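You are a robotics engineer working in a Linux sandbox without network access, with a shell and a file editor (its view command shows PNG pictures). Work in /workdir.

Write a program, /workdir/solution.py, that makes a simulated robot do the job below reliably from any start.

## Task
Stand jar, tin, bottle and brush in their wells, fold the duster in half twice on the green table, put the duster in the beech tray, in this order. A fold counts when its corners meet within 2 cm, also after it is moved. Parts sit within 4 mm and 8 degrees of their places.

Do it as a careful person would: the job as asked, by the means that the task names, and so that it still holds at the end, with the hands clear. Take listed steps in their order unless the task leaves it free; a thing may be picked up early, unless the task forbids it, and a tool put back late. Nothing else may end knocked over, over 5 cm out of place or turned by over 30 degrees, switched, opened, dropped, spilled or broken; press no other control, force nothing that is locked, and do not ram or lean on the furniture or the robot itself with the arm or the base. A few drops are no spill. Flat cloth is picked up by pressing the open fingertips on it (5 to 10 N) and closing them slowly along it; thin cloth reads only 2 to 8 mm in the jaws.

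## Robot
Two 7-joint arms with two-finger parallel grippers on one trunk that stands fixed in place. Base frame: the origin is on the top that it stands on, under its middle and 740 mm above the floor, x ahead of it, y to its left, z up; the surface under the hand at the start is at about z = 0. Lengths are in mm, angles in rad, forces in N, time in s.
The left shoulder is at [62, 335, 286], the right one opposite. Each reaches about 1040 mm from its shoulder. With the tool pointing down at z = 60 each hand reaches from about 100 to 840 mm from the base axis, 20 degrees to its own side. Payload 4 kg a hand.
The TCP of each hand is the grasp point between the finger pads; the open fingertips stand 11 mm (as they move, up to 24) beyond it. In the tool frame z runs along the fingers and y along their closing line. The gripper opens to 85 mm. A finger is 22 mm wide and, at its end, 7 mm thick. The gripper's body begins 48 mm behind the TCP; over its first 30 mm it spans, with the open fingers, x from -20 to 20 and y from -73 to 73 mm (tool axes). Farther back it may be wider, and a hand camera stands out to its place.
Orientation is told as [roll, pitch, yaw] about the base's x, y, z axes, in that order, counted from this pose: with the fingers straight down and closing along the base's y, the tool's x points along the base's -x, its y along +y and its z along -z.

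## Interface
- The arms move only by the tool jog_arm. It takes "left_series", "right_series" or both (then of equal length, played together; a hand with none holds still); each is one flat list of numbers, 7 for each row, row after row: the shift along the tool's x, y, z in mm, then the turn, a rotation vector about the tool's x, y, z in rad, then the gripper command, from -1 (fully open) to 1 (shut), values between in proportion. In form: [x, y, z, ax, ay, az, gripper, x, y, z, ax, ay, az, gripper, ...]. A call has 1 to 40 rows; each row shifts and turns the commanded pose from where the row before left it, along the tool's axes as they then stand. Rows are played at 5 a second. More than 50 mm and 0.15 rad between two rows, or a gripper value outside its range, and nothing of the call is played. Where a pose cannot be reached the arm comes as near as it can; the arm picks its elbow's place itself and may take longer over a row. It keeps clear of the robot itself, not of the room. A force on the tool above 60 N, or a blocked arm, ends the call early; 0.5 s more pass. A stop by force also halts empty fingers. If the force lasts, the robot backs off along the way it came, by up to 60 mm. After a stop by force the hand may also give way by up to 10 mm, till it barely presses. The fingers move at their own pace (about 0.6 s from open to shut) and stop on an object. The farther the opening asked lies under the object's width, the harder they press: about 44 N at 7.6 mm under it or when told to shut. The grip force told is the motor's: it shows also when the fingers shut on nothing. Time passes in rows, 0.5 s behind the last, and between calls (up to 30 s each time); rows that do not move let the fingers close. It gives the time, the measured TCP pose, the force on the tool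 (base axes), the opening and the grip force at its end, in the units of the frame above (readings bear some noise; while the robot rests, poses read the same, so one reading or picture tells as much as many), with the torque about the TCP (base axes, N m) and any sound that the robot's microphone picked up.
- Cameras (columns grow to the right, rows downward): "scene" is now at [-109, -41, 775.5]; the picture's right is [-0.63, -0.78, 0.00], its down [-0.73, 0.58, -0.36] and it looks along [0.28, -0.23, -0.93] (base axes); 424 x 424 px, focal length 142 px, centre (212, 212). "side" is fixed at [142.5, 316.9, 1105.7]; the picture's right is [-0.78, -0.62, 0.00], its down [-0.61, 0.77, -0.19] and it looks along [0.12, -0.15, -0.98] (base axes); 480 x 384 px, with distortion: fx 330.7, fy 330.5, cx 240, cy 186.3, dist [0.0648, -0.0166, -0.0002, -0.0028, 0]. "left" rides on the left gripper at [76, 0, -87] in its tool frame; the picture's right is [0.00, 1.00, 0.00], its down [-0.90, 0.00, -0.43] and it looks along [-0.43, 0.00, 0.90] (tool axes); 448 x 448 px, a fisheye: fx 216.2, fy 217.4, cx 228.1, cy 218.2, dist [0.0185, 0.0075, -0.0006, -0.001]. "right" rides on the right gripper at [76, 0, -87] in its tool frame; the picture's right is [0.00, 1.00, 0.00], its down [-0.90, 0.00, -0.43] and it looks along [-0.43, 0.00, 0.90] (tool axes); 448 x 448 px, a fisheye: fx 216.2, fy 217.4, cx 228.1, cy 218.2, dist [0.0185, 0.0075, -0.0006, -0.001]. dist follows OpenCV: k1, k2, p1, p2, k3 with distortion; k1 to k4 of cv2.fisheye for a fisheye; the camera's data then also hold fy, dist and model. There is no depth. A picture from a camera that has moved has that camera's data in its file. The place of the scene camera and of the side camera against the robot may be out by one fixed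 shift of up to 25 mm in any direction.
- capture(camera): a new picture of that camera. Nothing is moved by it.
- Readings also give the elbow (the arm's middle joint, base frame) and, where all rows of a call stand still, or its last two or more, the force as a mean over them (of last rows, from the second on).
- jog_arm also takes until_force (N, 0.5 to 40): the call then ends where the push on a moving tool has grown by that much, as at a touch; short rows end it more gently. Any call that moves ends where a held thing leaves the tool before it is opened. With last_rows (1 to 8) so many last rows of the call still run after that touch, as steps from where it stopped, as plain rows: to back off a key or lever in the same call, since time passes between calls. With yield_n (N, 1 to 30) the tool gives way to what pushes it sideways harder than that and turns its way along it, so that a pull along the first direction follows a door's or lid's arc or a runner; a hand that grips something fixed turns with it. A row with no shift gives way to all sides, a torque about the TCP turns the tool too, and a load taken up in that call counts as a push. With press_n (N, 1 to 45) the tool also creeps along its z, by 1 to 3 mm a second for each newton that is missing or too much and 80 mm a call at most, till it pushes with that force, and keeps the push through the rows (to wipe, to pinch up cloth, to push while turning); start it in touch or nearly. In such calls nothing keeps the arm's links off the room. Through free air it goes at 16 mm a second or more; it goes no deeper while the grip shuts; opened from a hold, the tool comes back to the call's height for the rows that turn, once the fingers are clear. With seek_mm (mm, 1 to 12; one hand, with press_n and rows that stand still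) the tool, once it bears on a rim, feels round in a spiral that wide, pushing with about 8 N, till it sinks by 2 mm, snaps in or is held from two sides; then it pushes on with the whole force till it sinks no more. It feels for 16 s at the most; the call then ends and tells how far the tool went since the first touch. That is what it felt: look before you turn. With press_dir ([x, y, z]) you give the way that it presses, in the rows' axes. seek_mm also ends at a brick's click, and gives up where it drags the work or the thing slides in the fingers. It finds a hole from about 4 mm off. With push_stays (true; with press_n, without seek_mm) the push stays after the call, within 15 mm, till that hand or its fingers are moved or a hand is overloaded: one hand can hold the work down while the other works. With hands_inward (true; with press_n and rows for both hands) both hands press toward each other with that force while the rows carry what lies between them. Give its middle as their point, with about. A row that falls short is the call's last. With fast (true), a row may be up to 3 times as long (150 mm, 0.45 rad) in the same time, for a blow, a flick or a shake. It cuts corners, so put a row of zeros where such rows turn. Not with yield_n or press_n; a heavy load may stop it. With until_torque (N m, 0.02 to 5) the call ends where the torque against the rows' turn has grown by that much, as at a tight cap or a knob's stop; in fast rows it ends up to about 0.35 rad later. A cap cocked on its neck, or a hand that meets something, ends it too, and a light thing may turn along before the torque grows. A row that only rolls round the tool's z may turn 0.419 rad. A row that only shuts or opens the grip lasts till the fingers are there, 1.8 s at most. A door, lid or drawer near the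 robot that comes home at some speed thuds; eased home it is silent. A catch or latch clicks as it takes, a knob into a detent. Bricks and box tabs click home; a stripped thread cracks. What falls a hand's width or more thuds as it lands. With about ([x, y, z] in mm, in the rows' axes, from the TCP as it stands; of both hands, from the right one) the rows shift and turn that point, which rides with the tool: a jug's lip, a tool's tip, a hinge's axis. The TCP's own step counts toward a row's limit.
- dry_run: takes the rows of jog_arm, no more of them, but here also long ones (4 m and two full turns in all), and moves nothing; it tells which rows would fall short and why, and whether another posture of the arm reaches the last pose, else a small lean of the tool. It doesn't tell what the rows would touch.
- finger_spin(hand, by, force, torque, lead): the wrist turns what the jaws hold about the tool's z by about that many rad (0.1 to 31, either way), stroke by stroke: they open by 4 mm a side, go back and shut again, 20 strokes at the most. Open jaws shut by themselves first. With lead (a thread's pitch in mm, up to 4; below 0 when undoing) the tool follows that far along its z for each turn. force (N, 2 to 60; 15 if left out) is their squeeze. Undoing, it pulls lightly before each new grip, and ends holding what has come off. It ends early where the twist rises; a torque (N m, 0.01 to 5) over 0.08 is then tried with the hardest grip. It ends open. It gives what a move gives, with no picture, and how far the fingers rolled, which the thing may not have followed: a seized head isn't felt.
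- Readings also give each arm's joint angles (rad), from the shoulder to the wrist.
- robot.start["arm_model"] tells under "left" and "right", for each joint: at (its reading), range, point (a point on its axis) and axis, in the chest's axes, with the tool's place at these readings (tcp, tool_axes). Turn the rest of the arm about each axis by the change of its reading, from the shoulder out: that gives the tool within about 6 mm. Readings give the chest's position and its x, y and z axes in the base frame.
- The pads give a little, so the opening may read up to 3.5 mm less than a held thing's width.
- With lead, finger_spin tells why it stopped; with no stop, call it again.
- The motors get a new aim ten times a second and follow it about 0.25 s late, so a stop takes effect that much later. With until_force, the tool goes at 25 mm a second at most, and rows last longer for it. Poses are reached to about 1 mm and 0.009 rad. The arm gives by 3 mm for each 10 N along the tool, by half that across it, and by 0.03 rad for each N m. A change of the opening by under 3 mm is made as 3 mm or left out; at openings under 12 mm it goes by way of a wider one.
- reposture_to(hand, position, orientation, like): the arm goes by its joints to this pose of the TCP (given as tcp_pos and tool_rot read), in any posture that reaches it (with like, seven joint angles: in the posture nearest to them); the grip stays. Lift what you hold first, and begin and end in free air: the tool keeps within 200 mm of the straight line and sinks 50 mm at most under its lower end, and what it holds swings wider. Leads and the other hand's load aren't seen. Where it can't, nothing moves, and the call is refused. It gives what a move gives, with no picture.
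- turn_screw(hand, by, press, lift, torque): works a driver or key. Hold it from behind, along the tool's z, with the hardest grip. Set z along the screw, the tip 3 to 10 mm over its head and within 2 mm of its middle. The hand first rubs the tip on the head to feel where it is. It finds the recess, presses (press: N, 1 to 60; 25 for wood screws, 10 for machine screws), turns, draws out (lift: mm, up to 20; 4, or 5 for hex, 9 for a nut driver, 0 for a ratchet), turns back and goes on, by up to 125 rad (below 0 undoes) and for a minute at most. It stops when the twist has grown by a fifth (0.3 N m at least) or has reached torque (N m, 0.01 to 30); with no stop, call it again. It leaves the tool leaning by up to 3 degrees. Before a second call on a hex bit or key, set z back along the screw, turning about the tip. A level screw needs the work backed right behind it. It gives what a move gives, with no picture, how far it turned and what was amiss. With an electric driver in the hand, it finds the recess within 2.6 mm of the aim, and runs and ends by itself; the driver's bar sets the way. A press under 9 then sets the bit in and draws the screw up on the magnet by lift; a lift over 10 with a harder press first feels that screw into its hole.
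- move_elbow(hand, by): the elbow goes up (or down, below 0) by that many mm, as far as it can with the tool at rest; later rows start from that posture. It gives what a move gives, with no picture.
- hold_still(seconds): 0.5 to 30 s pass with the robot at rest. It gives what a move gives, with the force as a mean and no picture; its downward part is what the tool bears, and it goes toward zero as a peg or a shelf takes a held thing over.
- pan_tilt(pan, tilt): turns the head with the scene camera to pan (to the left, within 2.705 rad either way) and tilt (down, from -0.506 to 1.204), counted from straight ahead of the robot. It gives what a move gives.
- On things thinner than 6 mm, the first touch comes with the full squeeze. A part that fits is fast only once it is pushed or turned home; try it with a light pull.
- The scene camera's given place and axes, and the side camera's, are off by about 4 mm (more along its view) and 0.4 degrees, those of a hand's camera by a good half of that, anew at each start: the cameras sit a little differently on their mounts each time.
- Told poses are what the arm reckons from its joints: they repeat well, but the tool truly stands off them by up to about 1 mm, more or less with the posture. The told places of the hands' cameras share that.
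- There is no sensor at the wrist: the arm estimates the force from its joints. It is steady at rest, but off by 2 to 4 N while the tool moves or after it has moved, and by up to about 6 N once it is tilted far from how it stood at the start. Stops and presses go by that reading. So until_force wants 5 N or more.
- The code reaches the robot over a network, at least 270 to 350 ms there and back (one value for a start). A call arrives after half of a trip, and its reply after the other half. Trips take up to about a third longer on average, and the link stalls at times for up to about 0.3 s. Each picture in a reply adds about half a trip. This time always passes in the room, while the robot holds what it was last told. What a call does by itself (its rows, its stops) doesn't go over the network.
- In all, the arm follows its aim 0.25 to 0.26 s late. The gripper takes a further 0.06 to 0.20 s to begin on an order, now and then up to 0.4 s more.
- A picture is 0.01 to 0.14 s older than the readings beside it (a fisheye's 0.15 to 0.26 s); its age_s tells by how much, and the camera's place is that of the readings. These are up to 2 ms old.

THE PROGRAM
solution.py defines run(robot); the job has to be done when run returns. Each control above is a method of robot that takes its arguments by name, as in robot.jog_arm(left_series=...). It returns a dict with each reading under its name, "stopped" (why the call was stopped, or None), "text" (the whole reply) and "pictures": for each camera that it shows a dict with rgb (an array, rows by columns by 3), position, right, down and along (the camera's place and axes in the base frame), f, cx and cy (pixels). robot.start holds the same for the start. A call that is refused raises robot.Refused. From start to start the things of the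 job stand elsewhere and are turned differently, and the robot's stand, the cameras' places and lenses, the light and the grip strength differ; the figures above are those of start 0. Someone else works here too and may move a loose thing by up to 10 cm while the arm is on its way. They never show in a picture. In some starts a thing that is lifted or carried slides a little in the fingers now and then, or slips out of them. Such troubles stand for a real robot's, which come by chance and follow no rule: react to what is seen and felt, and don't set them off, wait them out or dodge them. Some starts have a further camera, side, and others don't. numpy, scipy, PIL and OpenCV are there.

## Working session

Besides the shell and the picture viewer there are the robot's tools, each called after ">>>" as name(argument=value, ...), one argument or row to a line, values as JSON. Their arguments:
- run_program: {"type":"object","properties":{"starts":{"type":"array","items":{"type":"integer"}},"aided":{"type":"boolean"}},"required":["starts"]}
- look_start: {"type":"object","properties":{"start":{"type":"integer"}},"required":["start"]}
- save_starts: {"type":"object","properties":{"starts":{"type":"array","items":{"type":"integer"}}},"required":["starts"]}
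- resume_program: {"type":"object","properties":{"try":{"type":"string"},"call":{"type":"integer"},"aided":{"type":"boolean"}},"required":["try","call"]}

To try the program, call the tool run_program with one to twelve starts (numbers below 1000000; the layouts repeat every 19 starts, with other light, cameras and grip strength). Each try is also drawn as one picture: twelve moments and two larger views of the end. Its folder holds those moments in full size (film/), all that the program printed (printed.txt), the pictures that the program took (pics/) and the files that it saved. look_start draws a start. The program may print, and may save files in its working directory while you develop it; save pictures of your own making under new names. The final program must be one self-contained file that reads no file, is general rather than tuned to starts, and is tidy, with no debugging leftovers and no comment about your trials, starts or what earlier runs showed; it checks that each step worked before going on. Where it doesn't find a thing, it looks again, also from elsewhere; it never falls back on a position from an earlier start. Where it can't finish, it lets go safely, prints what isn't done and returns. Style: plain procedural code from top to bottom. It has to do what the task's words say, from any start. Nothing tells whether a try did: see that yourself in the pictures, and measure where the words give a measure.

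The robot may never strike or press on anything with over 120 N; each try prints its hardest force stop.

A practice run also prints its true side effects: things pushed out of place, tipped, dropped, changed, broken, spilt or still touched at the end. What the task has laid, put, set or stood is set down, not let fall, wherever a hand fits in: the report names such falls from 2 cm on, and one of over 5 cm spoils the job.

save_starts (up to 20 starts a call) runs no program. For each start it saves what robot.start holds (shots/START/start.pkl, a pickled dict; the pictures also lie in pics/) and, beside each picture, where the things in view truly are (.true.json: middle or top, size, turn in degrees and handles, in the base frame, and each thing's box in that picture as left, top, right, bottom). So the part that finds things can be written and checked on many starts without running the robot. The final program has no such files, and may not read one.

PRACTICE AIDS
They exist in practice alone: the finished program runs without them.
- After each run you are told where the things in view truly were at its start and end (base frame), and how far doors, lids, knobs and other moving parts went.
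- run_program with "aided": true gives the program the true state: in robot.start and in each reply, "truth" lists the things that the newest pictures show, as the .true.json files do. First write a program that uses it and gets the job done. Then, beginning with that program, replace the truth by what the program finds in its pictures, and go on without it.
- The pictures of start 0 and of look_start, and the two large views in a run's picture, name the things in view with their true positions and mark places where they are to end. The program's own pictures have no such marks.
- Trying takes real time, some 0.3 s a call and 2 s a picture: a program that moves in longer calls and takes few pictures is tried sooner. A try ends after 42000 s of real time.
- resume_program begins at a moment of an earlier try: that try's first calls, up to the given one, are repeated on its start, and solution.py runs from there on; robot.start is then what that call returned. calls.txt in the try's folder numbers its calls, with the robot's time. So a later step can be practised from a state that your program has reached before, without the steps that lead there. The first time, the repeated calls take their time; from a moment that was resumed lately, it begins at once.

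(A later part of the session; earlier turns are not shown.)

View /workdir/out/t.png

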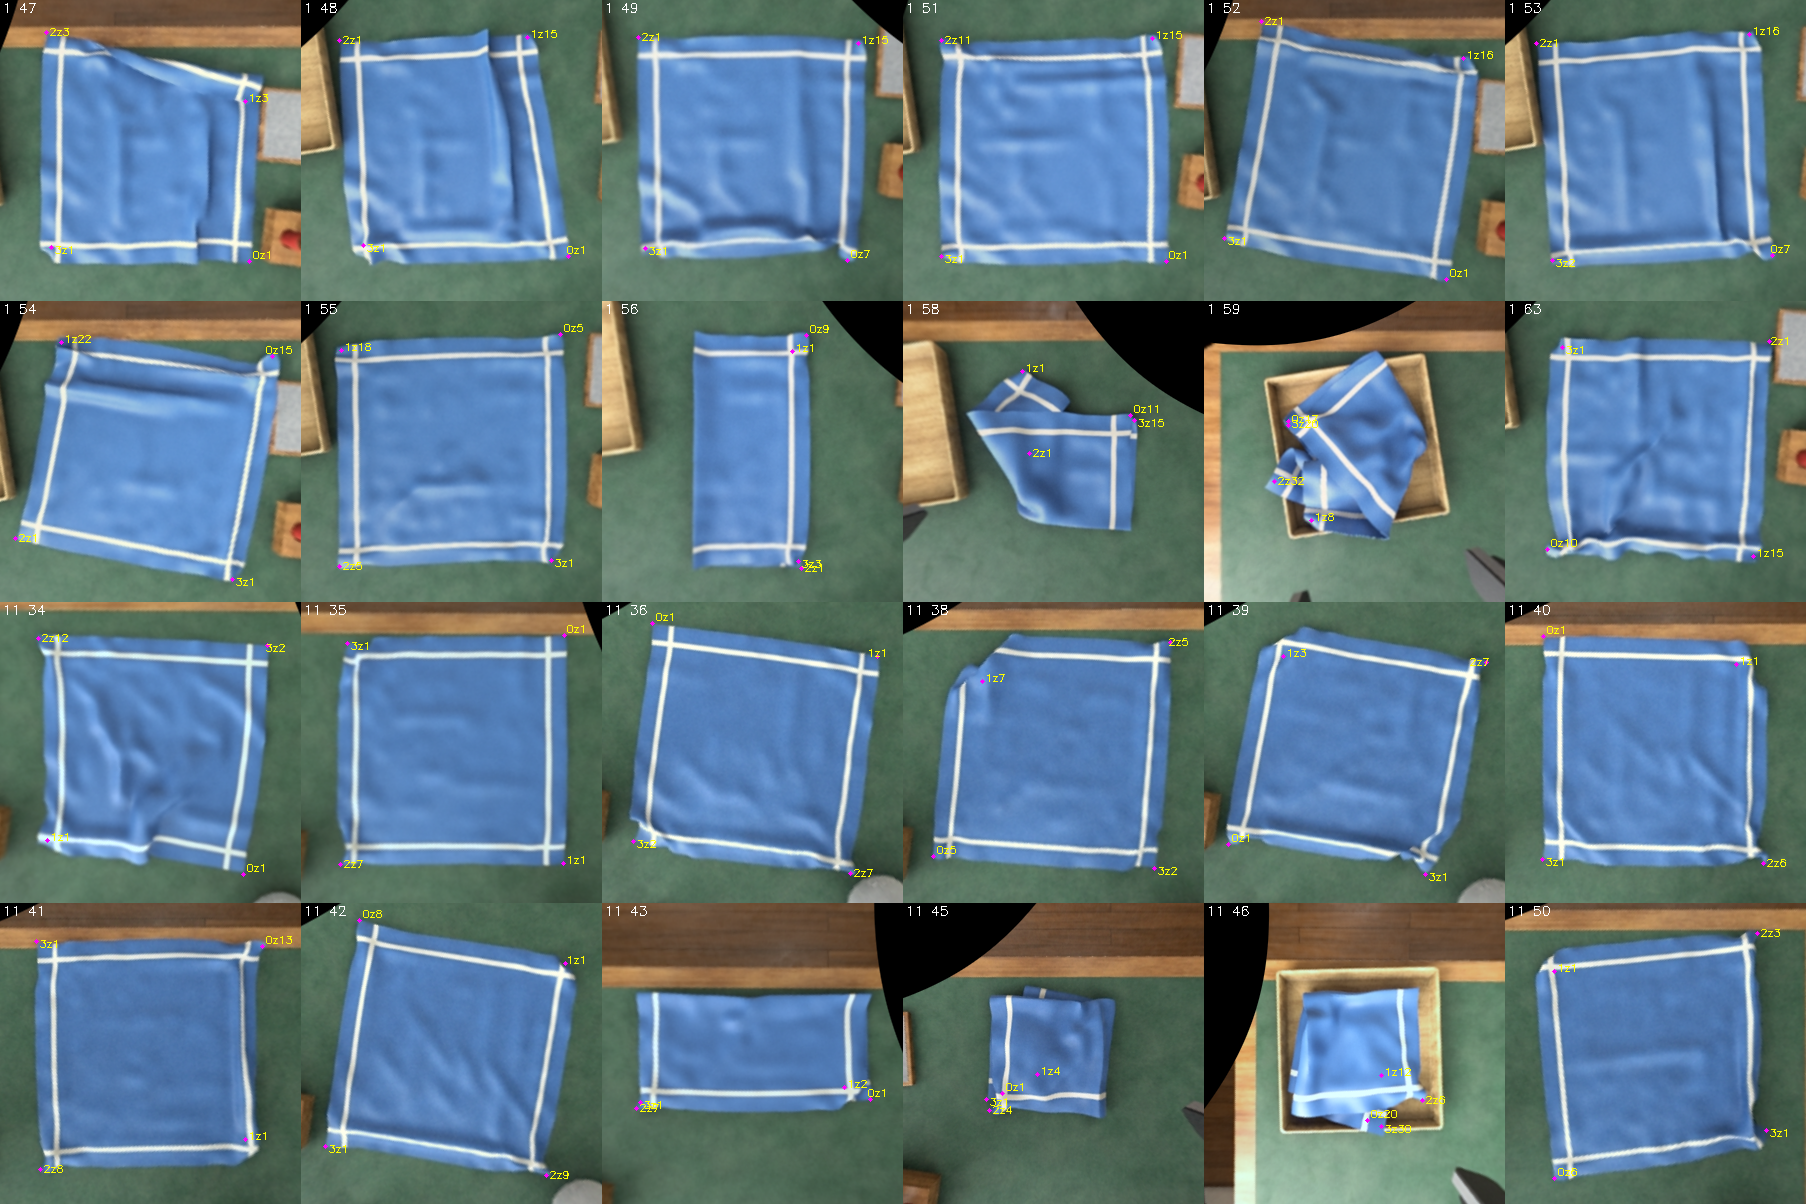

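```bash
cd /workdir; wc -l src/*.py dev/*.py; cat src/a_geometry.py src/b_model.py
```

```text
   107 src/a_geometry.py
   145 src/b_model.py
   213 src/c_motion.py
   208 src/d_vision.py
   260 src/e_survey.py
   315 src/f_items.py
   150 src/g_duster_sight.py
   281 src/h_duster_moves.py
   219 src/i_duster.py
   236 dev/base.py
    15 dev/brief.py
    42 dev/colours.py
    15 dev/crops.py
    22 dev/e1.py
    15 dev/e10.py
    12 dev/e11.py
    16 dev/e12.py
    13 dev/e13.py
    11 dev/e14.py
    13 dev/e15.py
    14 dev/e16.py
    28 dev/e17.py
    16 dev/e18.py
    18 dev/e2.py
    23 dev/e3.py
    20 dev/e4.py
    11 dev/e5.py
    11 dev/e6.py
    15 dev/e7.py
    10 dev/e8.py
    10 dev/e9.py
    61 dev/harness.py
    20 dev/lay.py
    31 dev/layouts.py
    26 dev/lib.py
    11 dev/mont.py
     9 dev/sights.py
    42 dev/sites.py
     3 dev/sub.py
    11 dev/summ.py
    31 dev/t4.py
     7 dev/t5.py
    18 dev/t_survey.py
    10 dev/tile.py
    14 dev/x1.py
    25 dev/x2.py
     6 dev/x3.py
    18 dev/x4.py
    16 dev/x5.py
    20 dev/x6.py
    17 dev/x7.py
    31 dev/x8.py
  2911 total
"""Stand four things in their wells, fold the duster twice and lay it in the tray.

Lengths are in mm, angles in rad, places in the robot's base frame.
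A pose is a pair: the TCP and the matrix of the tool's axes.
"""
import itertools
import math

import cv2
import numpy as np
from scipy import ndimage
from scipy.optimize import least_squares, minimize
from scipy.spatial.transform import Rotation

HANDS = ("left", "right")
OTHER = {"left": "right", "right": "left"}
SIDE = {"left": 1, "right": -1}
UP = np.array([0.0, 0.0, 1.0])
TOOL_DOWN = np.diag([-1.0, 1.0, -1.0])

# The robot: shoulders, the lengths of upper arm, forearm and hand, and balls (x, y, z, radius) that cover the head's mast.
SHOULDER = {"left": np.array([60.0, 330.0, 286.0]), "right": np.array([60.0, -330.0, 286.0])}
UPPER_ARM, FOREARM, HAND = 420.8, 314.3, 309.5
MAST = np.array([[0, 0, 20, 54], [45, 0, 90, 42], [0, 0, 80, 48], [-55, 0, 90, 42], [-110, 0, 100, 48], [-100, 0, 750, 80]]
                + [[8 - 0.19 * z, 0, z, 32] for z in range(140, 700, 40)])
CAMERA_AT = np.array([76.0, 0.0, -87.0])
NO_LOAD = np.zeros((0, 3))

# What the program knows while it runs: the robot's state and the things that it has found.
arm = {}
scene = {}


class Trouble(Exception):
    """A step did not work."""


# ---------------------------------------------------------------- geometry

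def norm(v):
    return np.linalg.norm(v, axis=-1)


def unit(v):
    v = np.asarray(v, float)
    return v / (norm(v)[..., None] + 1e-12)


def at_height(p, z=0.0):
    """The points p, set to the height z."""
    p = np.asarray(p, float)
    return np.concatenate([p[..., :2], np.zeros_like(p[..., :1]) + np.asarray(z)[..., None]], -1)


def heading(angle):
    """The level unit vector at this angle from the base's x."""
    return np.stack([np.cos(angle), np.sin(angle), np.zeros_like(angle, float)], -1)


def angle_of(v):
    return np.arctan2(v[..., 1], v[..., 0])


def across(v):
    """v turned a quarter turn to the left."""
    return np.cross(UP, v)


def wrap(angle):
    return (angle + np.pi) % (2 * np.pi) - np.pi


def turn(vector):
    """The matrices of these rotation vectors."""
    vector = np.asarray(vector, float)
    return Rotation.from_rotvec(vector.reshape(-1, 3)).as_matrix().reshape(vector.shape + (3,))


def turn_between(a, b):
    """The rotation vector, in a's axes, that takes the axes a to the axes b."""
    return Rotation.from_matrix(a.T @ b).as_rotvec()


def tool_axes(facing, lean=(0.0, 0.0, 0.0)):
    """Tool axes with the camera toward the angle `facing` and the wrist leaning along the level vector `lean`."""
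    x = heading(np.asarray(facing, float))
    upright = np.stack([x, -across(x), np.zeros_like(x) - UP], -1)
    return turn(across(np.asarray(lean, float))) @ upright


def tip_length(opening):
    """How far the fingertips stand beyond the TCP."""
    return 24.0 - 13.0 * (opening / 85.0) ** 2.3


def tip_pose(tips, axes, opening=0.0):
    """The pose that brings the point between the fingertips to `tips`."""
    return tips - axes[..., 2] * tip_length(opening), axes


def box_distance(points, box):
    """The level distance of points from a box (middle, angle, length, width); below 0 inside."""
    middle, angle, length, width = box
    offset = np.asarray(points)[..., :2] - middle[:2]
    along = np.abs(offset @ heading(angle)[:2]) - length / 2
    beside = np.abs(offset @ across(heading(angle))[:2]) - width / 2
    return np.hypot(np.maximum(along, 0), np.maximum(beside, 0)) + np.minimum(np.maximum(along, beside), 0)


# ---------------------------------------------------------------- the arms' shape and reach

def elbow_and_wrist(hand, pose):
    """Where elbow and wrist stand at this pose when the elbow is up."""
    position, axes = pose
    wrist = position - HAND * axes[..., 2]
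    span = np.clip(norm(wrist - SHOULDER[hand]), 150.0, UPPER_ARM + FOREARM - 0.1)[..., None]
    toward = unit(wrist - SHOULDER[hand])
    along = (UPPER_ARM ** 2 - FOREARM ** 2 + span ** 2) / (2 * span)
    upward = unit(UP - toward * toward[..., 2:])
    return SHOULDER[hand] + toward * along + upward * np.sqrt(np.maximum(UPPER_ARM ** 2 - along ** 2, 0)), wrist


def joint_angles(hand, pose):
    """The seven joint angles at this pose when the elbow is up."""
    elbow, wrist = elbow_and_wrist(hand, pose)
    bearing = angle_of(wrist - SHOULDER[hand])
    outward = heading(bearing)
    upper, fore = elbow - SHOULDER[hand], unit(wrist - elbow)
    lift = np.arctan2(np.sum(upper * outward, -1), upper[..., 2])
    slope = np.arctan2(np.sum(fore * outward, -1), fore[..., 2]) % (2 * np.pi)
    frame = np.stack([np.cross(across(outward), fore), across(outward), fore], -2)
    local = frame @ (pose[1] * [-1, -1, 1])
    bend = np.arccos(np.clip(local[..., 2, 2], -1, 1))
    twist = np.arctan2(local[..., 1, 2], local[..., 0, 2])
    roll = np.arctan2(local[..., 2, 1], -local[..., 2, 0])
    back = np.abs(twist) > np.pi / 2
    twist, bend, roll = wrap(twist + np.pi * back), np.where(back, -bend, bend), wrap(roll + np.pi * back)
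    side = SIDE[hand]
    return np.stack([-side * bearing, lift, 0 * lift, slope - lift, side * twist, bend, side * roll], -1)


def strain(hand, pose):
    """0 for a pose that the arm holds with ease, 1 and more for one that it should not try."""
    position, axes = pose
    elbow, wrist = elbow_and_wrist(hand, pose)
    span = norm(wrist - SHOULDER[hand])
    bearing = angle_of(wrist - SHOULDER[hand])
    bend = np.arccos(np.clip(np.sum(unit(wrist - elbow) * axes[..., 2], -1), -1, 1))
    spin = np.abs(wrap(facing_of(axes) - bearing))
    limits = [(span - 670) / 52, (310 - span) / 52, (bend - 1.65) / 0.3, (spin - 2.2) / 0.55,
              (np.abs(bearing) - 2.0) / 0.5, (200 - norm((wrist - SHOULDER[hand])[..., :2])) / 70,
              (160 - norm((position - SHOULDER[hand])[..., :2])) / 45]
    return np.maximum(np.max(limits, axis=0), 0) ** 2


def lean_of(axes):
    """The level vector along which the wrist leans, as long as the lean's angle."""
    back = -axes[..., 2]
    return unit(at_height(back)) * np.arccos(np.clip(back[..., 2:], -1, 1))


def facing_of(axes):
    """The angle toward which the camera would stand if the tool did not lean."""
    back, x = -axes[..., 2], axes[..., 0]
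    return angle_of(x - back * x[..., 2:] / (1 + back[..., 2:]))


def arm_balls(hand, pose):
    """Balls that cover the arm at this pose: their middles and radii."""
    position, axes = pose
    elbow, wrist = elbow_and_wrist(hand, pose)
    shoulder = SHOULDER[hand] + 0 * wrist
    links = [shoulder - UP * z for z in (240, 160, 80)]
    links += [shoulder + (elbow - shoulder) * s for s in np.linspace(0, 1, 6)]
    links += [elbow + (wrist - elbow) * s for s in (0.25, 0.5, 0.75, 1)]
    parts = np.array([[0, 0, -245, 46], [0, 0, -180, 42], [0, 0, -120, 40], [80, 0, -101, 22], [62, 25, -155, 26],
                      [62, -25, -155, 26], [-40, 0, -101, 24], [0, 44, -62, 28], [0, -44, -62, 28], [0, 0, 0, 24]], float)
    middles = np.concatenate([np.stack(links, -2), in_base(pose, parts[:, :3])], -2)
    return middles, np.concatenate([np.full(len(links), 50.0), parts[:, 3]])


def in_base(pose, points):
    """Points of the tool's frame in the base frame."""
    return pose[0][..., None, :] + points @ np.swapaxes(pose[1], -1, -2)


def distances(these, those):
    """The distance of each of these points from each of those."""
    squares = np.sum(these ** 2, -1)[..., :, None] + np.sum(those ** 2, -1)[..., None, :]
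    return np.sqrt(np.maximum(squares - 2 * these @ np.swapaxes(those, -1, -2), 0))


def arm_gap(hand, pose, other_pose):
    """The least gap between this arm and the other one."""
    mine, my_radii = arm_balls(hand, pose)
    theirs, their_radii = arm_balls(OTHER[hand], other_pose)
    return np.min(distances(mine, theirs) - my_radii[:, None] - their_radii, axis=(-1, -2))


def room_gap(hand, pose):
    """The least gap between the arm and the mast, its own foot, or the room beyond the table's back and ends."""
    middles, radii = arm_balls(hand, pose)
    middle, angle, length, width = scene["table"]
    front = -across(heading(angle))
    gaps = [np.min(distances(middles, MAST[:, :3]) - MAST[:, 3], -1) - radii,
            (middles - middle) @ front + width / 2 + 30 - radii,
            length / 2 + 280 - np.abs((middles - middle) @ heading(angle)) - radii]
    own = norm((middles[..., 13:, :] - SHOULDER[hand])[..., :2]) - 50 - radii[13:]
    return np.minimum(np.min(gaps, axis=(0, -1)), np.min(own, -1))


def feet_gap(points):
    """The level distance of points from the feet of the arms and of the mast."""
    return np.min([norm((points - foot)[..., :2]) - 55 for foot in (*SHOULDER.values(), MAST[0, :3], MAST[3, :3])], 0)


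def hand_hull(opening):
    """Points all over the outside of the hand, in the tool's frame; the fingertips come first."""
    half, tip = opening / 2, tip_length(opening)
    outline = [(half, tip, 11), (half + 7, tip, 11), (half + 8, tip - 18, 11), (half + 13, tip - 35, 14),
               (half + 30, tip - 45, 17), (half / 2 + 52, -52, 17), (72, -78, 17), (half, tip - 35, 17),
               (20, -48, 20), (0, -48, 20), (38, -105, 20)]
    points = [(x * a, y * b, z) for y, z, x in outline for a in (-1, 1) for b in (-1, 1)]
    parts = [(65, 12, -84), (98, 12, -96), (88, 12, -120), (55, 16, -82), (-56, 18, -82), (-56, 18, -121),
             (82, 46, -138), (82, 46, -172), (40, 46, -138)]
    points += [(x, y * b, z) for x, y, z in parts for b in (-1, 0, 1)]
    points += [(46 * math.cos(a), 46 * math.sin(a), z) for a in np.arange(8) * np.pi / 4 for z in (-150, -200, -250)]
    return np.array(points, float)


def things_gap(points, leave_out=()):
    """The least gap between these points and the things on the table."""
    gap = np.full(points.shape[:-1], 300.0)
    for name, (box, height) in scene["solids"].items():
        if name not in leave_out:
            level, above = box_distance(points, box), points[..., 2] - height
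            if name == "tray":
                level = np.maximum(level, -5 - level)
            outside = np.hypot(np.maximum(level, 0), np.maximum(above, 0))
            gap = np.minimum(gap, outside + np.minimum(np.maximum(level, above), 0))
    return gap.min(-1)


def tight(gap, least, ample):
    """0 for an ample gap, 1 and more for one that is too small."""
    return np.maximum((ample - gap) / (ample - least), 0) ** 2


def pose_cost(hand, pose):
    """How hard a pose is for one arm while the other is parked; from 1 on it should not be tried."""
    return (strain(hand, pose) + tight(room_gap(hand, pose), 15, 60)
            + tight(arm_gap(hand, pose, scene["park"][OTHER[hand]]), 25, 80))
```

```bash
cd /workdir; cat src/c_motion.py src/d_vision.py
```

```text
# ---------------------------------------------------------------- motion

def note(reply):
    """Keep the readings of a reply."""
    arm["readings"] = reply
    for hand in HANDS:
        axes = Rotation.from_euler("xyz", reply[hand + "_tool_rot"]).as_matrix() @ TOOL_DOWN
        arm[hand, "pose"] = np.array(reply[hand + "_tcp_pos"], float), axes
    return reply


def pose_of(hand):
    return arm[hand, "pose"]


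def aim_of(hand):
    """The pose from which the next row counts: it differs from the true one while the hand presses."""
    return arm.get((hand, "aim"), pose_of(hand))


def opening_of(hand):
    return arm["readings"][hand + "_opening"]


def shifted(pose, shift):
    return pose[0] + shift, pose[1]


def rows_along(paths, openings, step):
    """Cut the hands' paths into rows of equal number."""
    rows = {hand: [] for hand in paths}
    now = {hand: aim_of(hand) + (arm[hand, "opening"],) for hand in paths}
    for index in range(len(next(iter(paths.values())))):
        goal = {hand: tuple(paths[hand][index]) + (openings[hand][index],) for hand in paths}
        turns = {hand: turn_between(now[hand][1], goal[hand][1]) for hand in paths}
        count = max(max(1, math.ceil(norm(goal[hand][0] - now[hand][0]) / step), math.ceil(norm(turns[hand]) / 0.14))
                    for hand in paths)
        for hand in paths:
            for part in range(count):
                axes = now[hand][1] @ turn(turns[hand] * part / count)
                opening = now[hand][2] + (goal[hand][2] - now[hand][2]) * (part + 1) / count
                rows[hand].append([*((goal[hand][0] - now[hand][0]) / count @ axes), *(turns[hand] / count),
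                                   np.clip(1 - opening / 42.5, -1, 1)])
        now = goal
    return rows


def jog(paths, openings=None, step=45.0, pressing=False, **options):
    """Take the hands through their lists of poses together. Tells whether they got to the end."""
    if openings is None:
        openings = {hand: [arm[hand, "opening"]] * len(paths[hand]) for hand in paths}
    rows = rows_along(paths, openings, step)
    arrived = True
    for first in range(0, len(next(iter(rows.values()))), 40):
        series = {hand + "_series": [float(v) for row in rows[hand][first:first + 40] for v in row] for hand in rows}
        reply = note(arm["robot"].jog_arm(**series, **options))
        for hand in rows:
            arm[hand, "opening"] = 42.5 * (1 - series[hand + "_series"][-1])
            arm.pop((hand, "aim"), None)
        if reply["stopped"] or "out of reach" in reply["text"]:
            arrived = False
            break
    if arrived and pressing:
        for hand in paths:
            arm[hand, "aim"] = tuple(paths[hand][-1])
    return arrived


def move(hand, *poses, opening=None, **options):
    """Take one hand through these poses in straight lines."""
    opening = arm[hand, "opening"] if opening is None else opening
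    arm[hand, "opening"] = opening
    return jog({hand: poses}, **options)


def set_opening(hand, opening, rows=1):
    """Open or shut a hand where it stands."""
    return move(hand, *[aim_of(hand)] * rows, opening=opening)


def to_polar(hand, pose):
    """A pose as seen from the arm's foot: bearing, radius, height, lean outward and sideways, spin."""
    offset = at_height(pose[0] - SHOULDER[hand])
    bearing, lean = angle_of(offset), lean_of(pose[1])
    return np.array([bearing, norm(offset), pose[0][2], lean @ heading(bearing), lean @ across(heading(bearing)),
                     wrap(facing_of(pose[1]) - bearing)])


def from_polar(hand, polar):
    bearing, radius, height, outward, sideways, spin = np.moveaxis(np.asarray(polar, float), -1, 0)
    way = heading(bearing)
    lean = way * outward[..., None] + across(way) * sideways[..., None]
    return at_height(SHOULDER[hand] + way * radius[..., None], height), tool_axes(bearing + spin, lean)


def polar_ends(hand, goal):
    """The present pose and the goal in polar terms, with the spins counted as the wrist joint counts them."""
    start, end = to_polar(hand, aim_of(hand)), to_polar(hand, goal)
    present = -SIDE[hand] * arm["readings"][hand + "_joint angles"][6]
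    start[5] = present + wrap(start[5] - present)
    wrist_bearing = angle_of(elbow_and_wrist(hand, goal)[1] - SHOULDER[hand])
    wanted = wrap(facing_of(goal[1]) - wrist_bearing)
    end[5] = wanted + wrap(end[5] - wanted)
    return start, end


def polar_path(hand, stations):
    """Poses along curves round the arm's foot through these polar stations."""
    polars = []
    for a, b in zip(stations, stations[1:]):
        positions, axes = from_polar(hand, np.linspace(a, b, 11))
        length = max(norm(np.diff(positions, axis=0)).max() / 44,
                     max(norm(turn_between(p, q)) for p, q in zip(axes, axes[1:])) / 0.135)
        polars += list(np.linspace(a, b, 1 + max(1, math.ceil(10 * length)))[1:])
    return from_polar(hand, np.array(polars))


def way_to(hand, goal, opening, lowest):
    """Poses along a low way to the goal that keeps the hand, and what it holds, clear of everything."""
    start, end = polar_ends(hand, goal)
    hull = np.concatenate([hand_hull(arm[hand, "opening"] if opening is None else opening), arm[hand, "load"]])
    ways = []
    for floor in (lowest, lowest + 25, lowest + 50, lowest + 80, lowest + 120):
        first, last = (np.r_[s[:2], max(s[2], floor), s[3:]] for s in (start, end))
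        for radius, rise in ((None, 0), (300, 0), (400, 0), (520, 0), (300, 120), (400, 120), (520, 120)):
            between = [first + (last - first) * s for s in (0.2, 0.8) if radius]
            stations = [first, *(np.r_[s[0], radius, s[2] + rise, s[3:]] for s in between), last]
            path = polar_path(hand, [first] + stations)
            points = in_base(path, hull)
            cost = np.max(strain(hand, path) + tight(room_gap(hand, path), 15, 60)
                          + tight(arm_gap(hand, path, pose_of(OTHER[hand])), 25, 80)
                          + 3 * tight(np.minimum(things_gap(points), points[..., 2].min(-1)), 5, 16))
            ways.append((max(cost, 0.4) + 0.2 * bool(radius) + floor / 1000, stations))
            if cost < 0.4:
                break
    stations = min(ways, key=lambda way: way[0])[1]
    return zip(*polar_path(hand, [start] + [s for s in stations if norm(s - start) > 0 and norm(s - end) > 0] + [end]))


def travel(hand, goal, opening=None, lowest=150.0, step=45.0):
    """Swing a hand to a pose. If a joint is at its end, sort the joints out and go on."""
    for attempt in range(3):
        if attempt or wrist_is_flipped(hand):
            sort_joints(hand)
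        if move(hand, *way_to(hand, goal, opening, lowest), opening=opening, step=step):
            raise_elbow(hand, 130)
            return
        if arm["readings"]["stopped"]:
            raise Trouble(f"the {hand} hand was stopped on its way: {arm['readings']['stopped']}")
    raise Trouble(f"the {hand} hand cannot get there")


def wrist_is_flipped(hand):
    twist, bend = arm["readings"][hand + "_joint angles"][4:6]
    return abs(twist) > 2.1 and bend < -0.3


def sort_joints(hand):
    """Bring the arm back to its usual posture, at a high pose with the wrist nearly straight, where that takes little room."""
    present = to_polar(hand, pose_of(hand))
    polars = np.array([[present[0] + swing, radius, 300, -lean, 0, np.clip(present[5], -1, 1)]
                       for swing in (0, -0.4, 0.4, -0.8, 0.8) for radius in range(380, 601, 20) for lean in np.arange(0.3, 1.2, 0.05)])
    poses = from_polar(hand, polars)
    costs = (strain(hand, poses) + tight(room_gap(hand, poses), 60, 150) + 4 * np.abs(joint_angles(hand, poses)[:, 5] - 0.25)
             + tight(arm_gap(hand, poses, pose_of(OTHER[hand])), 60, 150) + 0.2 * np.abs(polars[:, 0] - present[0]))
    pose = from_polar(hand, polars[np.argmin(costs)])
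    move(hand, *way_to(hand, pose, None, 250.0))
    print("sort", hand, arm["readings"][hand + "_joint angles"])  # DEBUG
    reposture(hand, pose)
    print("sorted", hand, arm["readings"][hand + "_joint angles"])  # DEBUG


def raise_elbow(hand, slack):
    """Bring the elbow back up if it has swung aside by more than `slack`."""
    stray = elbow_and_wrist(hand, pose_of(hand))[0] - arm["readings"][hand + "_elbow"]
    if norm(stray) > slack and stray[2] > 6:
        note(arm["robot"].move_elbow(hand=hand, by=float(stray[2])))


def reposture(hand, goal):
    """Go to a pose in free air by the joints, ending with the elbow up."""
    angles = Rotation.from_matrix(goal[1] @ TOOL_DOWN).as_euler("xyz")
    try:
        note(arm["robot"].reposture_to(hand=hand, position=goal[0].tolist(), orientation=angles.tolist(),
                                       like=joint_angles(hand, goal).tolist()))
    except arm["robot"].Refused as refusal:
        raise Trouble(f"the {hand} hand cannot get there: {refusal}") from refusal
    arm.pop((hand, "aim"), None)


def choose_parks():
    """Give each arm a high pose on its own side that is out of the other's way."""
    scene["park"] = {}
    for hand in HANDS:
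        bearings = SIDE[hand] * np.arange(1.6, -0.1, -0.1)
        poses = from_polar(hand, [[bearing, 300, 330, 0, 0, 0] for bearing in bearings])
        gaps = room_gap(hand, poses)
        best = int(np.argmax(gaps >= min(100, gaps.max())))
        scene["park"][hand] = poses[0][best], poses[1][best]


def park(hand):
    if norm(pose_of(hand)[0] - scene["park"][hand][0]) > 20:
        travel(hand, scene["park"][hand])
        raise_elbow(hand, 70)


def go(hand, goal, **options):
    """Travel to a pose with the other arm parked."""
    park(OTHER[hand])
    travel(hand, goal, **options)


# ---------------------------------------------------------------- cameras

# The felt's red, green and blue against its green, as logarithms.
FELT_COLOUR = np.array([-0.245, 0.0, -0.175])


def project(view, points):
    """The pixels (column, row) of points of the base frame."""
    x, y, z = np.moveaxis((np.asarray(points, float) - view["position"]) @ view["axes"], -1, 0)
    if view.get("model") == "fisheye":
        radius = np.hypot(x, y) + 1e-9
        angle = np.arctan2(radius, z)
        scale = angle * np.polyval([*view["dist"][::-1], 1], np.minimum(angle, 1.5) ** 2) / radius
    else:
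        scale = 1 / np.maximum(z, 1e-3)
    return np.stack([view["f"] * x * scale + view["cx"], view.get("fy", view["f"]) * y * scale + view["cy"]], -1)


def sample(image, pixels):
    """The image's values at these pixels; 0 outside it."""
    flat = np.clip(pixels, -9, 9999).reshape(-1, 2).astype(np.float32)
    padded = np.zeros(((len(flat) // 1024 + 1) * 1024, 2), np.float32)
    padded[:len(flat)] = flat
    values = cv2.remap(image, padded.reshape(-1, 1024, 2), None, cv2.INTER_LINEAR)
    return values.reshape(len(padded), *image.shape[2:])[:len(flat)].reshape(pixels.shape[:-1] + image.shape[2:])


def make_view(picture, camera):
    """A picture with its camera's data, and a mask of the part that the robot does not hide."""
    view = dict(picture, camera=camera, position=np.array(picture["position"], float),
                axes=Rotation.from_matrix(np.stack([picture[k] for k in ("right", "down", "along")], 1)).as_matrix(),
                rgb=np.asarray(picture["rgb"])[..., :3].astype(np.float32))
    rows, columns = view["rgb"].shape[:2]
    free = np.zeros((rows, columns), np.uint8)
    free[2:-2, 2:-2] = 1
    if camera in HANDS:
        row, column = np.mgrid[:rows, :columns]
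        free[np.hypot(row - view["cy"], column - view["cx"]) > 1.1 * view["f"]] = 0
        low, aside = (row - view["cy"]) / view["f"], np.abs(column - view["cx"]) / view["f"]
        between_fingers = (aside < opening_of(camera) / 270 - 0.02) & (low < 0.5)
        free[(low > 0.07 + 0.6 * np.maximum(aside - 0.55, 0)) & ~between_fingers] = 0
        view["tool"] = pose_of(camera)[1]
        view["position"] += view["tool"] @ scene.get((camera, "mount"), np.zeros(3))
    balls = [(ball[:3], ball[3]) for ball in MAST if camera in HANDS]
    for hand in HANDS:
        balls += list(zip(*arm_balls(hand, pose_of(hand))))[:9 if hand == camera else None]
    for middle, radius in balls:
        way = middle - view["position"]
        if way @ view["axes"][:, 2] > 1.5 * radius:
            rim = circle_edges(middle, unit(way), 1.15 * radius)[:, 0]
            cv2.fillConvexPoly(free, np.clip(project(view, rim), -3000, 3000).astype(np.int32), 0)
    view["free"] = free.astype(np.float32)
    if "table" in scene:
        balance_colours(view)
    view.update(colours_of(view["rgb"]))
    return view


def balance_colours(view):
    """Take the camera's colour cast out of a view, going by the felt."""
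    points = grid(scene["table"][0], 750, 10).reshape(-1, 3)
    points = points[(box_distance(points, scene["table"]) < -50) & (unit(points - view["position"])[:, 2] < -0.6)]
    pixels = project(view, points)
    logs = np.log(sample(view["rgb"], pixels[sample(view["free"], pixels) > 0.9]) + 6)
    casts = logs - logs[:, 1:2] - FELT_COLOUR
    casts = casts[norm(casts) < 0.25]
    if len(casts) > 400:
        scene[view["camera"], "cast"] = np.median(casts, 0)
    view["rgb"] = np.maximum((view["rgb"] + 6) * np.exp(-scene.get((view["camera"], "cast"), 0.0)) - 6, 0).astype(np.float32)


def capture(camera):
    return make_view(arm["robot"].capture(camera=camera)["pictures"][camera], camera)


def above(value, limit, softness):
    """A soft step from 0 to 1 where the value passes the limit."""
    return 0.5 + 0.5 * np.tanh((value - limit) / softness)


def colours_of(rgb):
    """For each colour that matters here, how surely (0 to 1) each pixel shows it."""
    red, light, blue = np.moveaxis(np.log(rgb + 6), -1, 0)
    red, blue = red - light, blue - light
    plain = above(red, -0.09, 0.04) * above(-red, -0.2, 0.06) * above(blue, -0.33, 0.08) * above(-blue, -0.1, 0.05)
    return {"felt": above(-red, 0.14, 0.07) * above(-blue, -0.05, 0.06) * above(blue - red, -0.1, 0.1),
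            "wood": above(red, 0.04, 0.07) * above(red - blue, 0.25, 0.1),
            "blue": above(blue, 0.1, 0.06) * above(blue - red, 0.25, 0.1),
            "red": above(red, 0.5, 0.15) * above(red + blue, 0.4, 0.15),
            "yellow": above(-blue - 1.6 * red, 0.22, 0.1) * above(red, -0.06, 0.04) * above(light, 4.3, 0.2),
            "amber": above(red, 0.3, 0.1) * above(-red - blue, -0.45, 0.15) * above(-light, -4.9, 0.2),
            "pale": plain * above(light, 4.65, 0.15),
            "black": plain * above(-light, -4.7, 0.15),
            "dark": above(-light, -4.45, 0.2)}


def look_at(target, distance, hands=HANDS, slant=0.0, side=None, spin=None):
    """Take a picture with a hand's camera this far from the target.

    As nearly as the arm can, it looks down at this slant, from this side, with the hand spun this far.
    """
    facings, leans, sides = (a.ravel() for a in np.meshgrid(np.arange(20) * np.pi / 10, [0.0, 0.1, 0.2, 0.35, 0.55, 0.75],
                                                            np.arange(12) * np.pi / 6))
    best = None
    for hand in hands:
        bearing = angle_of(target - SHOULDER[hand])
        axes = tool_axes(bearing + facings, leans[:, None] * heading(bearing + sides))
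        poses = target - axes[..., 2] * distance - axes @ CAMERA_AT, axes
        hull, spins = np.concatenate([hand_hull(85), arm[hand, "load"]]), wrap(facings)
        costs = (3 * pose_cost(hand, poses) + np.abs(leans - slant) + tight(things_gap(in_base(poses, hull)), 15, 30)
                 + 0.03 * np.abs(spins - to_polar(hand, pose_of(hand))[5]) + norm(poses[0] - pose_of(hand)[0]) / 5000
                 + (0.1 * spins ** 2 if spin is None else 0.5 * np.abs(spins - spin))
                 + (0 if side is None else 0.2 * np.abs(wrap(bearing + sides - side))))
        index = np.argmin(costs)
        if best is None or costs[index] < best[0]:
            best = costs[index], hand, (poses[0][index], axes[index])
    cost, hand, pose = best
    if cost > 4:
        raise Trouble("no camera can be brought there")
    go(hand, pose, opening=None if len(arm[hand, "load"]) else 85.0)
    return capture(hand)


def grid(middle, half, step, z=0.0):
    """Points of a level square; the first index runs along x, the second along y."""
    steps = np.arange(-half, half + step / 2, step)
    return at_height(np.stack(np.meshgrid(middle[0] + steps, middle[1] + steps, indexing="ij"), -1), z)


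def seen_from_above(views, points, *colours, spread=0):
    """How surely these points show each colour, as a mean over the views that see them; 0 where none does."""
    total, weights = 0.0, 0.0
    for view in views:
        pixels, way = project(view, points), points - view["position"]
        weight = sample(view["free"], pixels) * (view["f"] * unit(way)[..., 2] / norm(way)) ** 4
        images = [ndimage.maximum_filter(view[colour], 1 + 2 * spread) for colour in colours]
        total, weights = total + np.array([sample(image, pixels) for image in images]) * weight, weights + weight
    return total / (weights + 1e-6)


def inside(along, beside, length, width, step=4.0):
    """1 inside a rectangle and 0 outside it, with a soft edge."""
    return (np.clip((length / 2 - np.abs(along)) / step + 0.5, 0, 1)
            * np.clip((width / 2 - np.abs(beside)) / step + 0.5, 0, 1))


def best_match(maps, points, areas, reach, angles, allowed=True):
    """Slide and turn a pattern, one area for each map, to where the maps' means over the areas are greatest."""
    step = points[1, 0, 0] - points[0, 0, 0]
    offsets = grid((0, 0), step * math.ceil(reach / step), step)
    best = (-np.inf, None, None)
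    for angle in angles:
        kernels = areas(offsets @ heading(angle), offsets @ across(heading(angle)))
        score = sum(cv2.filter2D(values.astype(np.float32), -1, (kernel / kernel.sum()).astype(np.float32),
                                 borderType=cv2.BORDER_CONSTANT) for values, kernel in zip(maps, kernels)) / len(maps)
        score = np.where(allowed, score, -1)
        index = np.unravel_index(np.argmax(score), score.shape)
        if score[index] > best[0]:
            best = float(score[index]), points[index], float(angle)
    return best


def circle_edges(middle, axis, radius):
    """Points round a circle, and its direction at each."""
    first = unit(np.cross(axis, [0.3, 0.5, 0.8]))
    angles = np.linspace(0, 2 * np.pi, int(1.5 * radius) + 8, endpoint=False)[:, None]
    spokes = np.cos(angles) * first + np.sin(angles) * np.cross(axis, first)
    return np.stack([middle + radius * spokes, np.cross(axis, spokes)], 1)


def box_edges(box, z):
    """Points round a level rectangle, and its direction at each."""
    middle, angle, length, width = box
    edges = []
    for quarter, (long, wide) in enumerate([(length, width), (width, length)] * 2):
        way = heading(angle + quarter * np.pi / 2)
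        edges += [(at_height(middle, z) + way * s + across(way) * wide / 2, way) for s in np.arange(2 - long / 2, long / 2, 4)]
    return np.array(edges)


def snap(view, edges, pivot, reach, swing=0.0, rise=False):
    """Shift a thing's edges, and turn them about the pivot, until they lie on steps of colour.

    Gives the mean contrast across the edges, the shift and the turn.
    """
    edges = edges[sample(view["free"], project(view, edges[:, 0])) > 0.9]
    if len(edges) < 12:
        return 0.0, np.zeros(3), 0.0
    rays = edges[:, 0] - view["position"]
    sideways = unit(np.cross(edges[:, 1], rays)) * norm(rays)[:, None] / view["f"]
    sides = edges[:, 0] - pivot + np.array([sideways, -sideways])
    image = cv2.GaussianBlur(np.sqrt(view["rgb"]), (0, 0), 0.6)

    def contrast(shifts, angle):
        values = sample(image, project(view, sides @ turn(UP * angle).T + pivot + shifts[:, None, None]))
        return np.log1p(norm(values[:, 0] - values[:, 1])).mean(-1)

    shifts = grid((0, 0), reach, 1.0).reshape(-1, 3)
    angles = np.linspace(-swing, swing, 1 + 2 * math.ceil(swing * norm(sides).max() / 2))
    table = np.array([contrast(shifts, angle) for angle in angles])
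    row, column = np.unravel_index(np.argmax(table), table.shape)
    start, scale = np.r_[shifts[column], angles[row]], np.array([1, 1, 2.0 * rise, 0.01 * (swing > 0)])
    fit = minimize(lambda p: -contrast((start + p * scale)[None, :3], start[3] + p[3] * scale[3])[0], np.zeros(4),
                   method="Nelder-Mead", options=dict(initial_simplex=np.eye(5, 4), xatol=0.03, fatol=1e-4))
    found = start + fit.x * scale
    return -fit.fun, found[:3], found[3]
```

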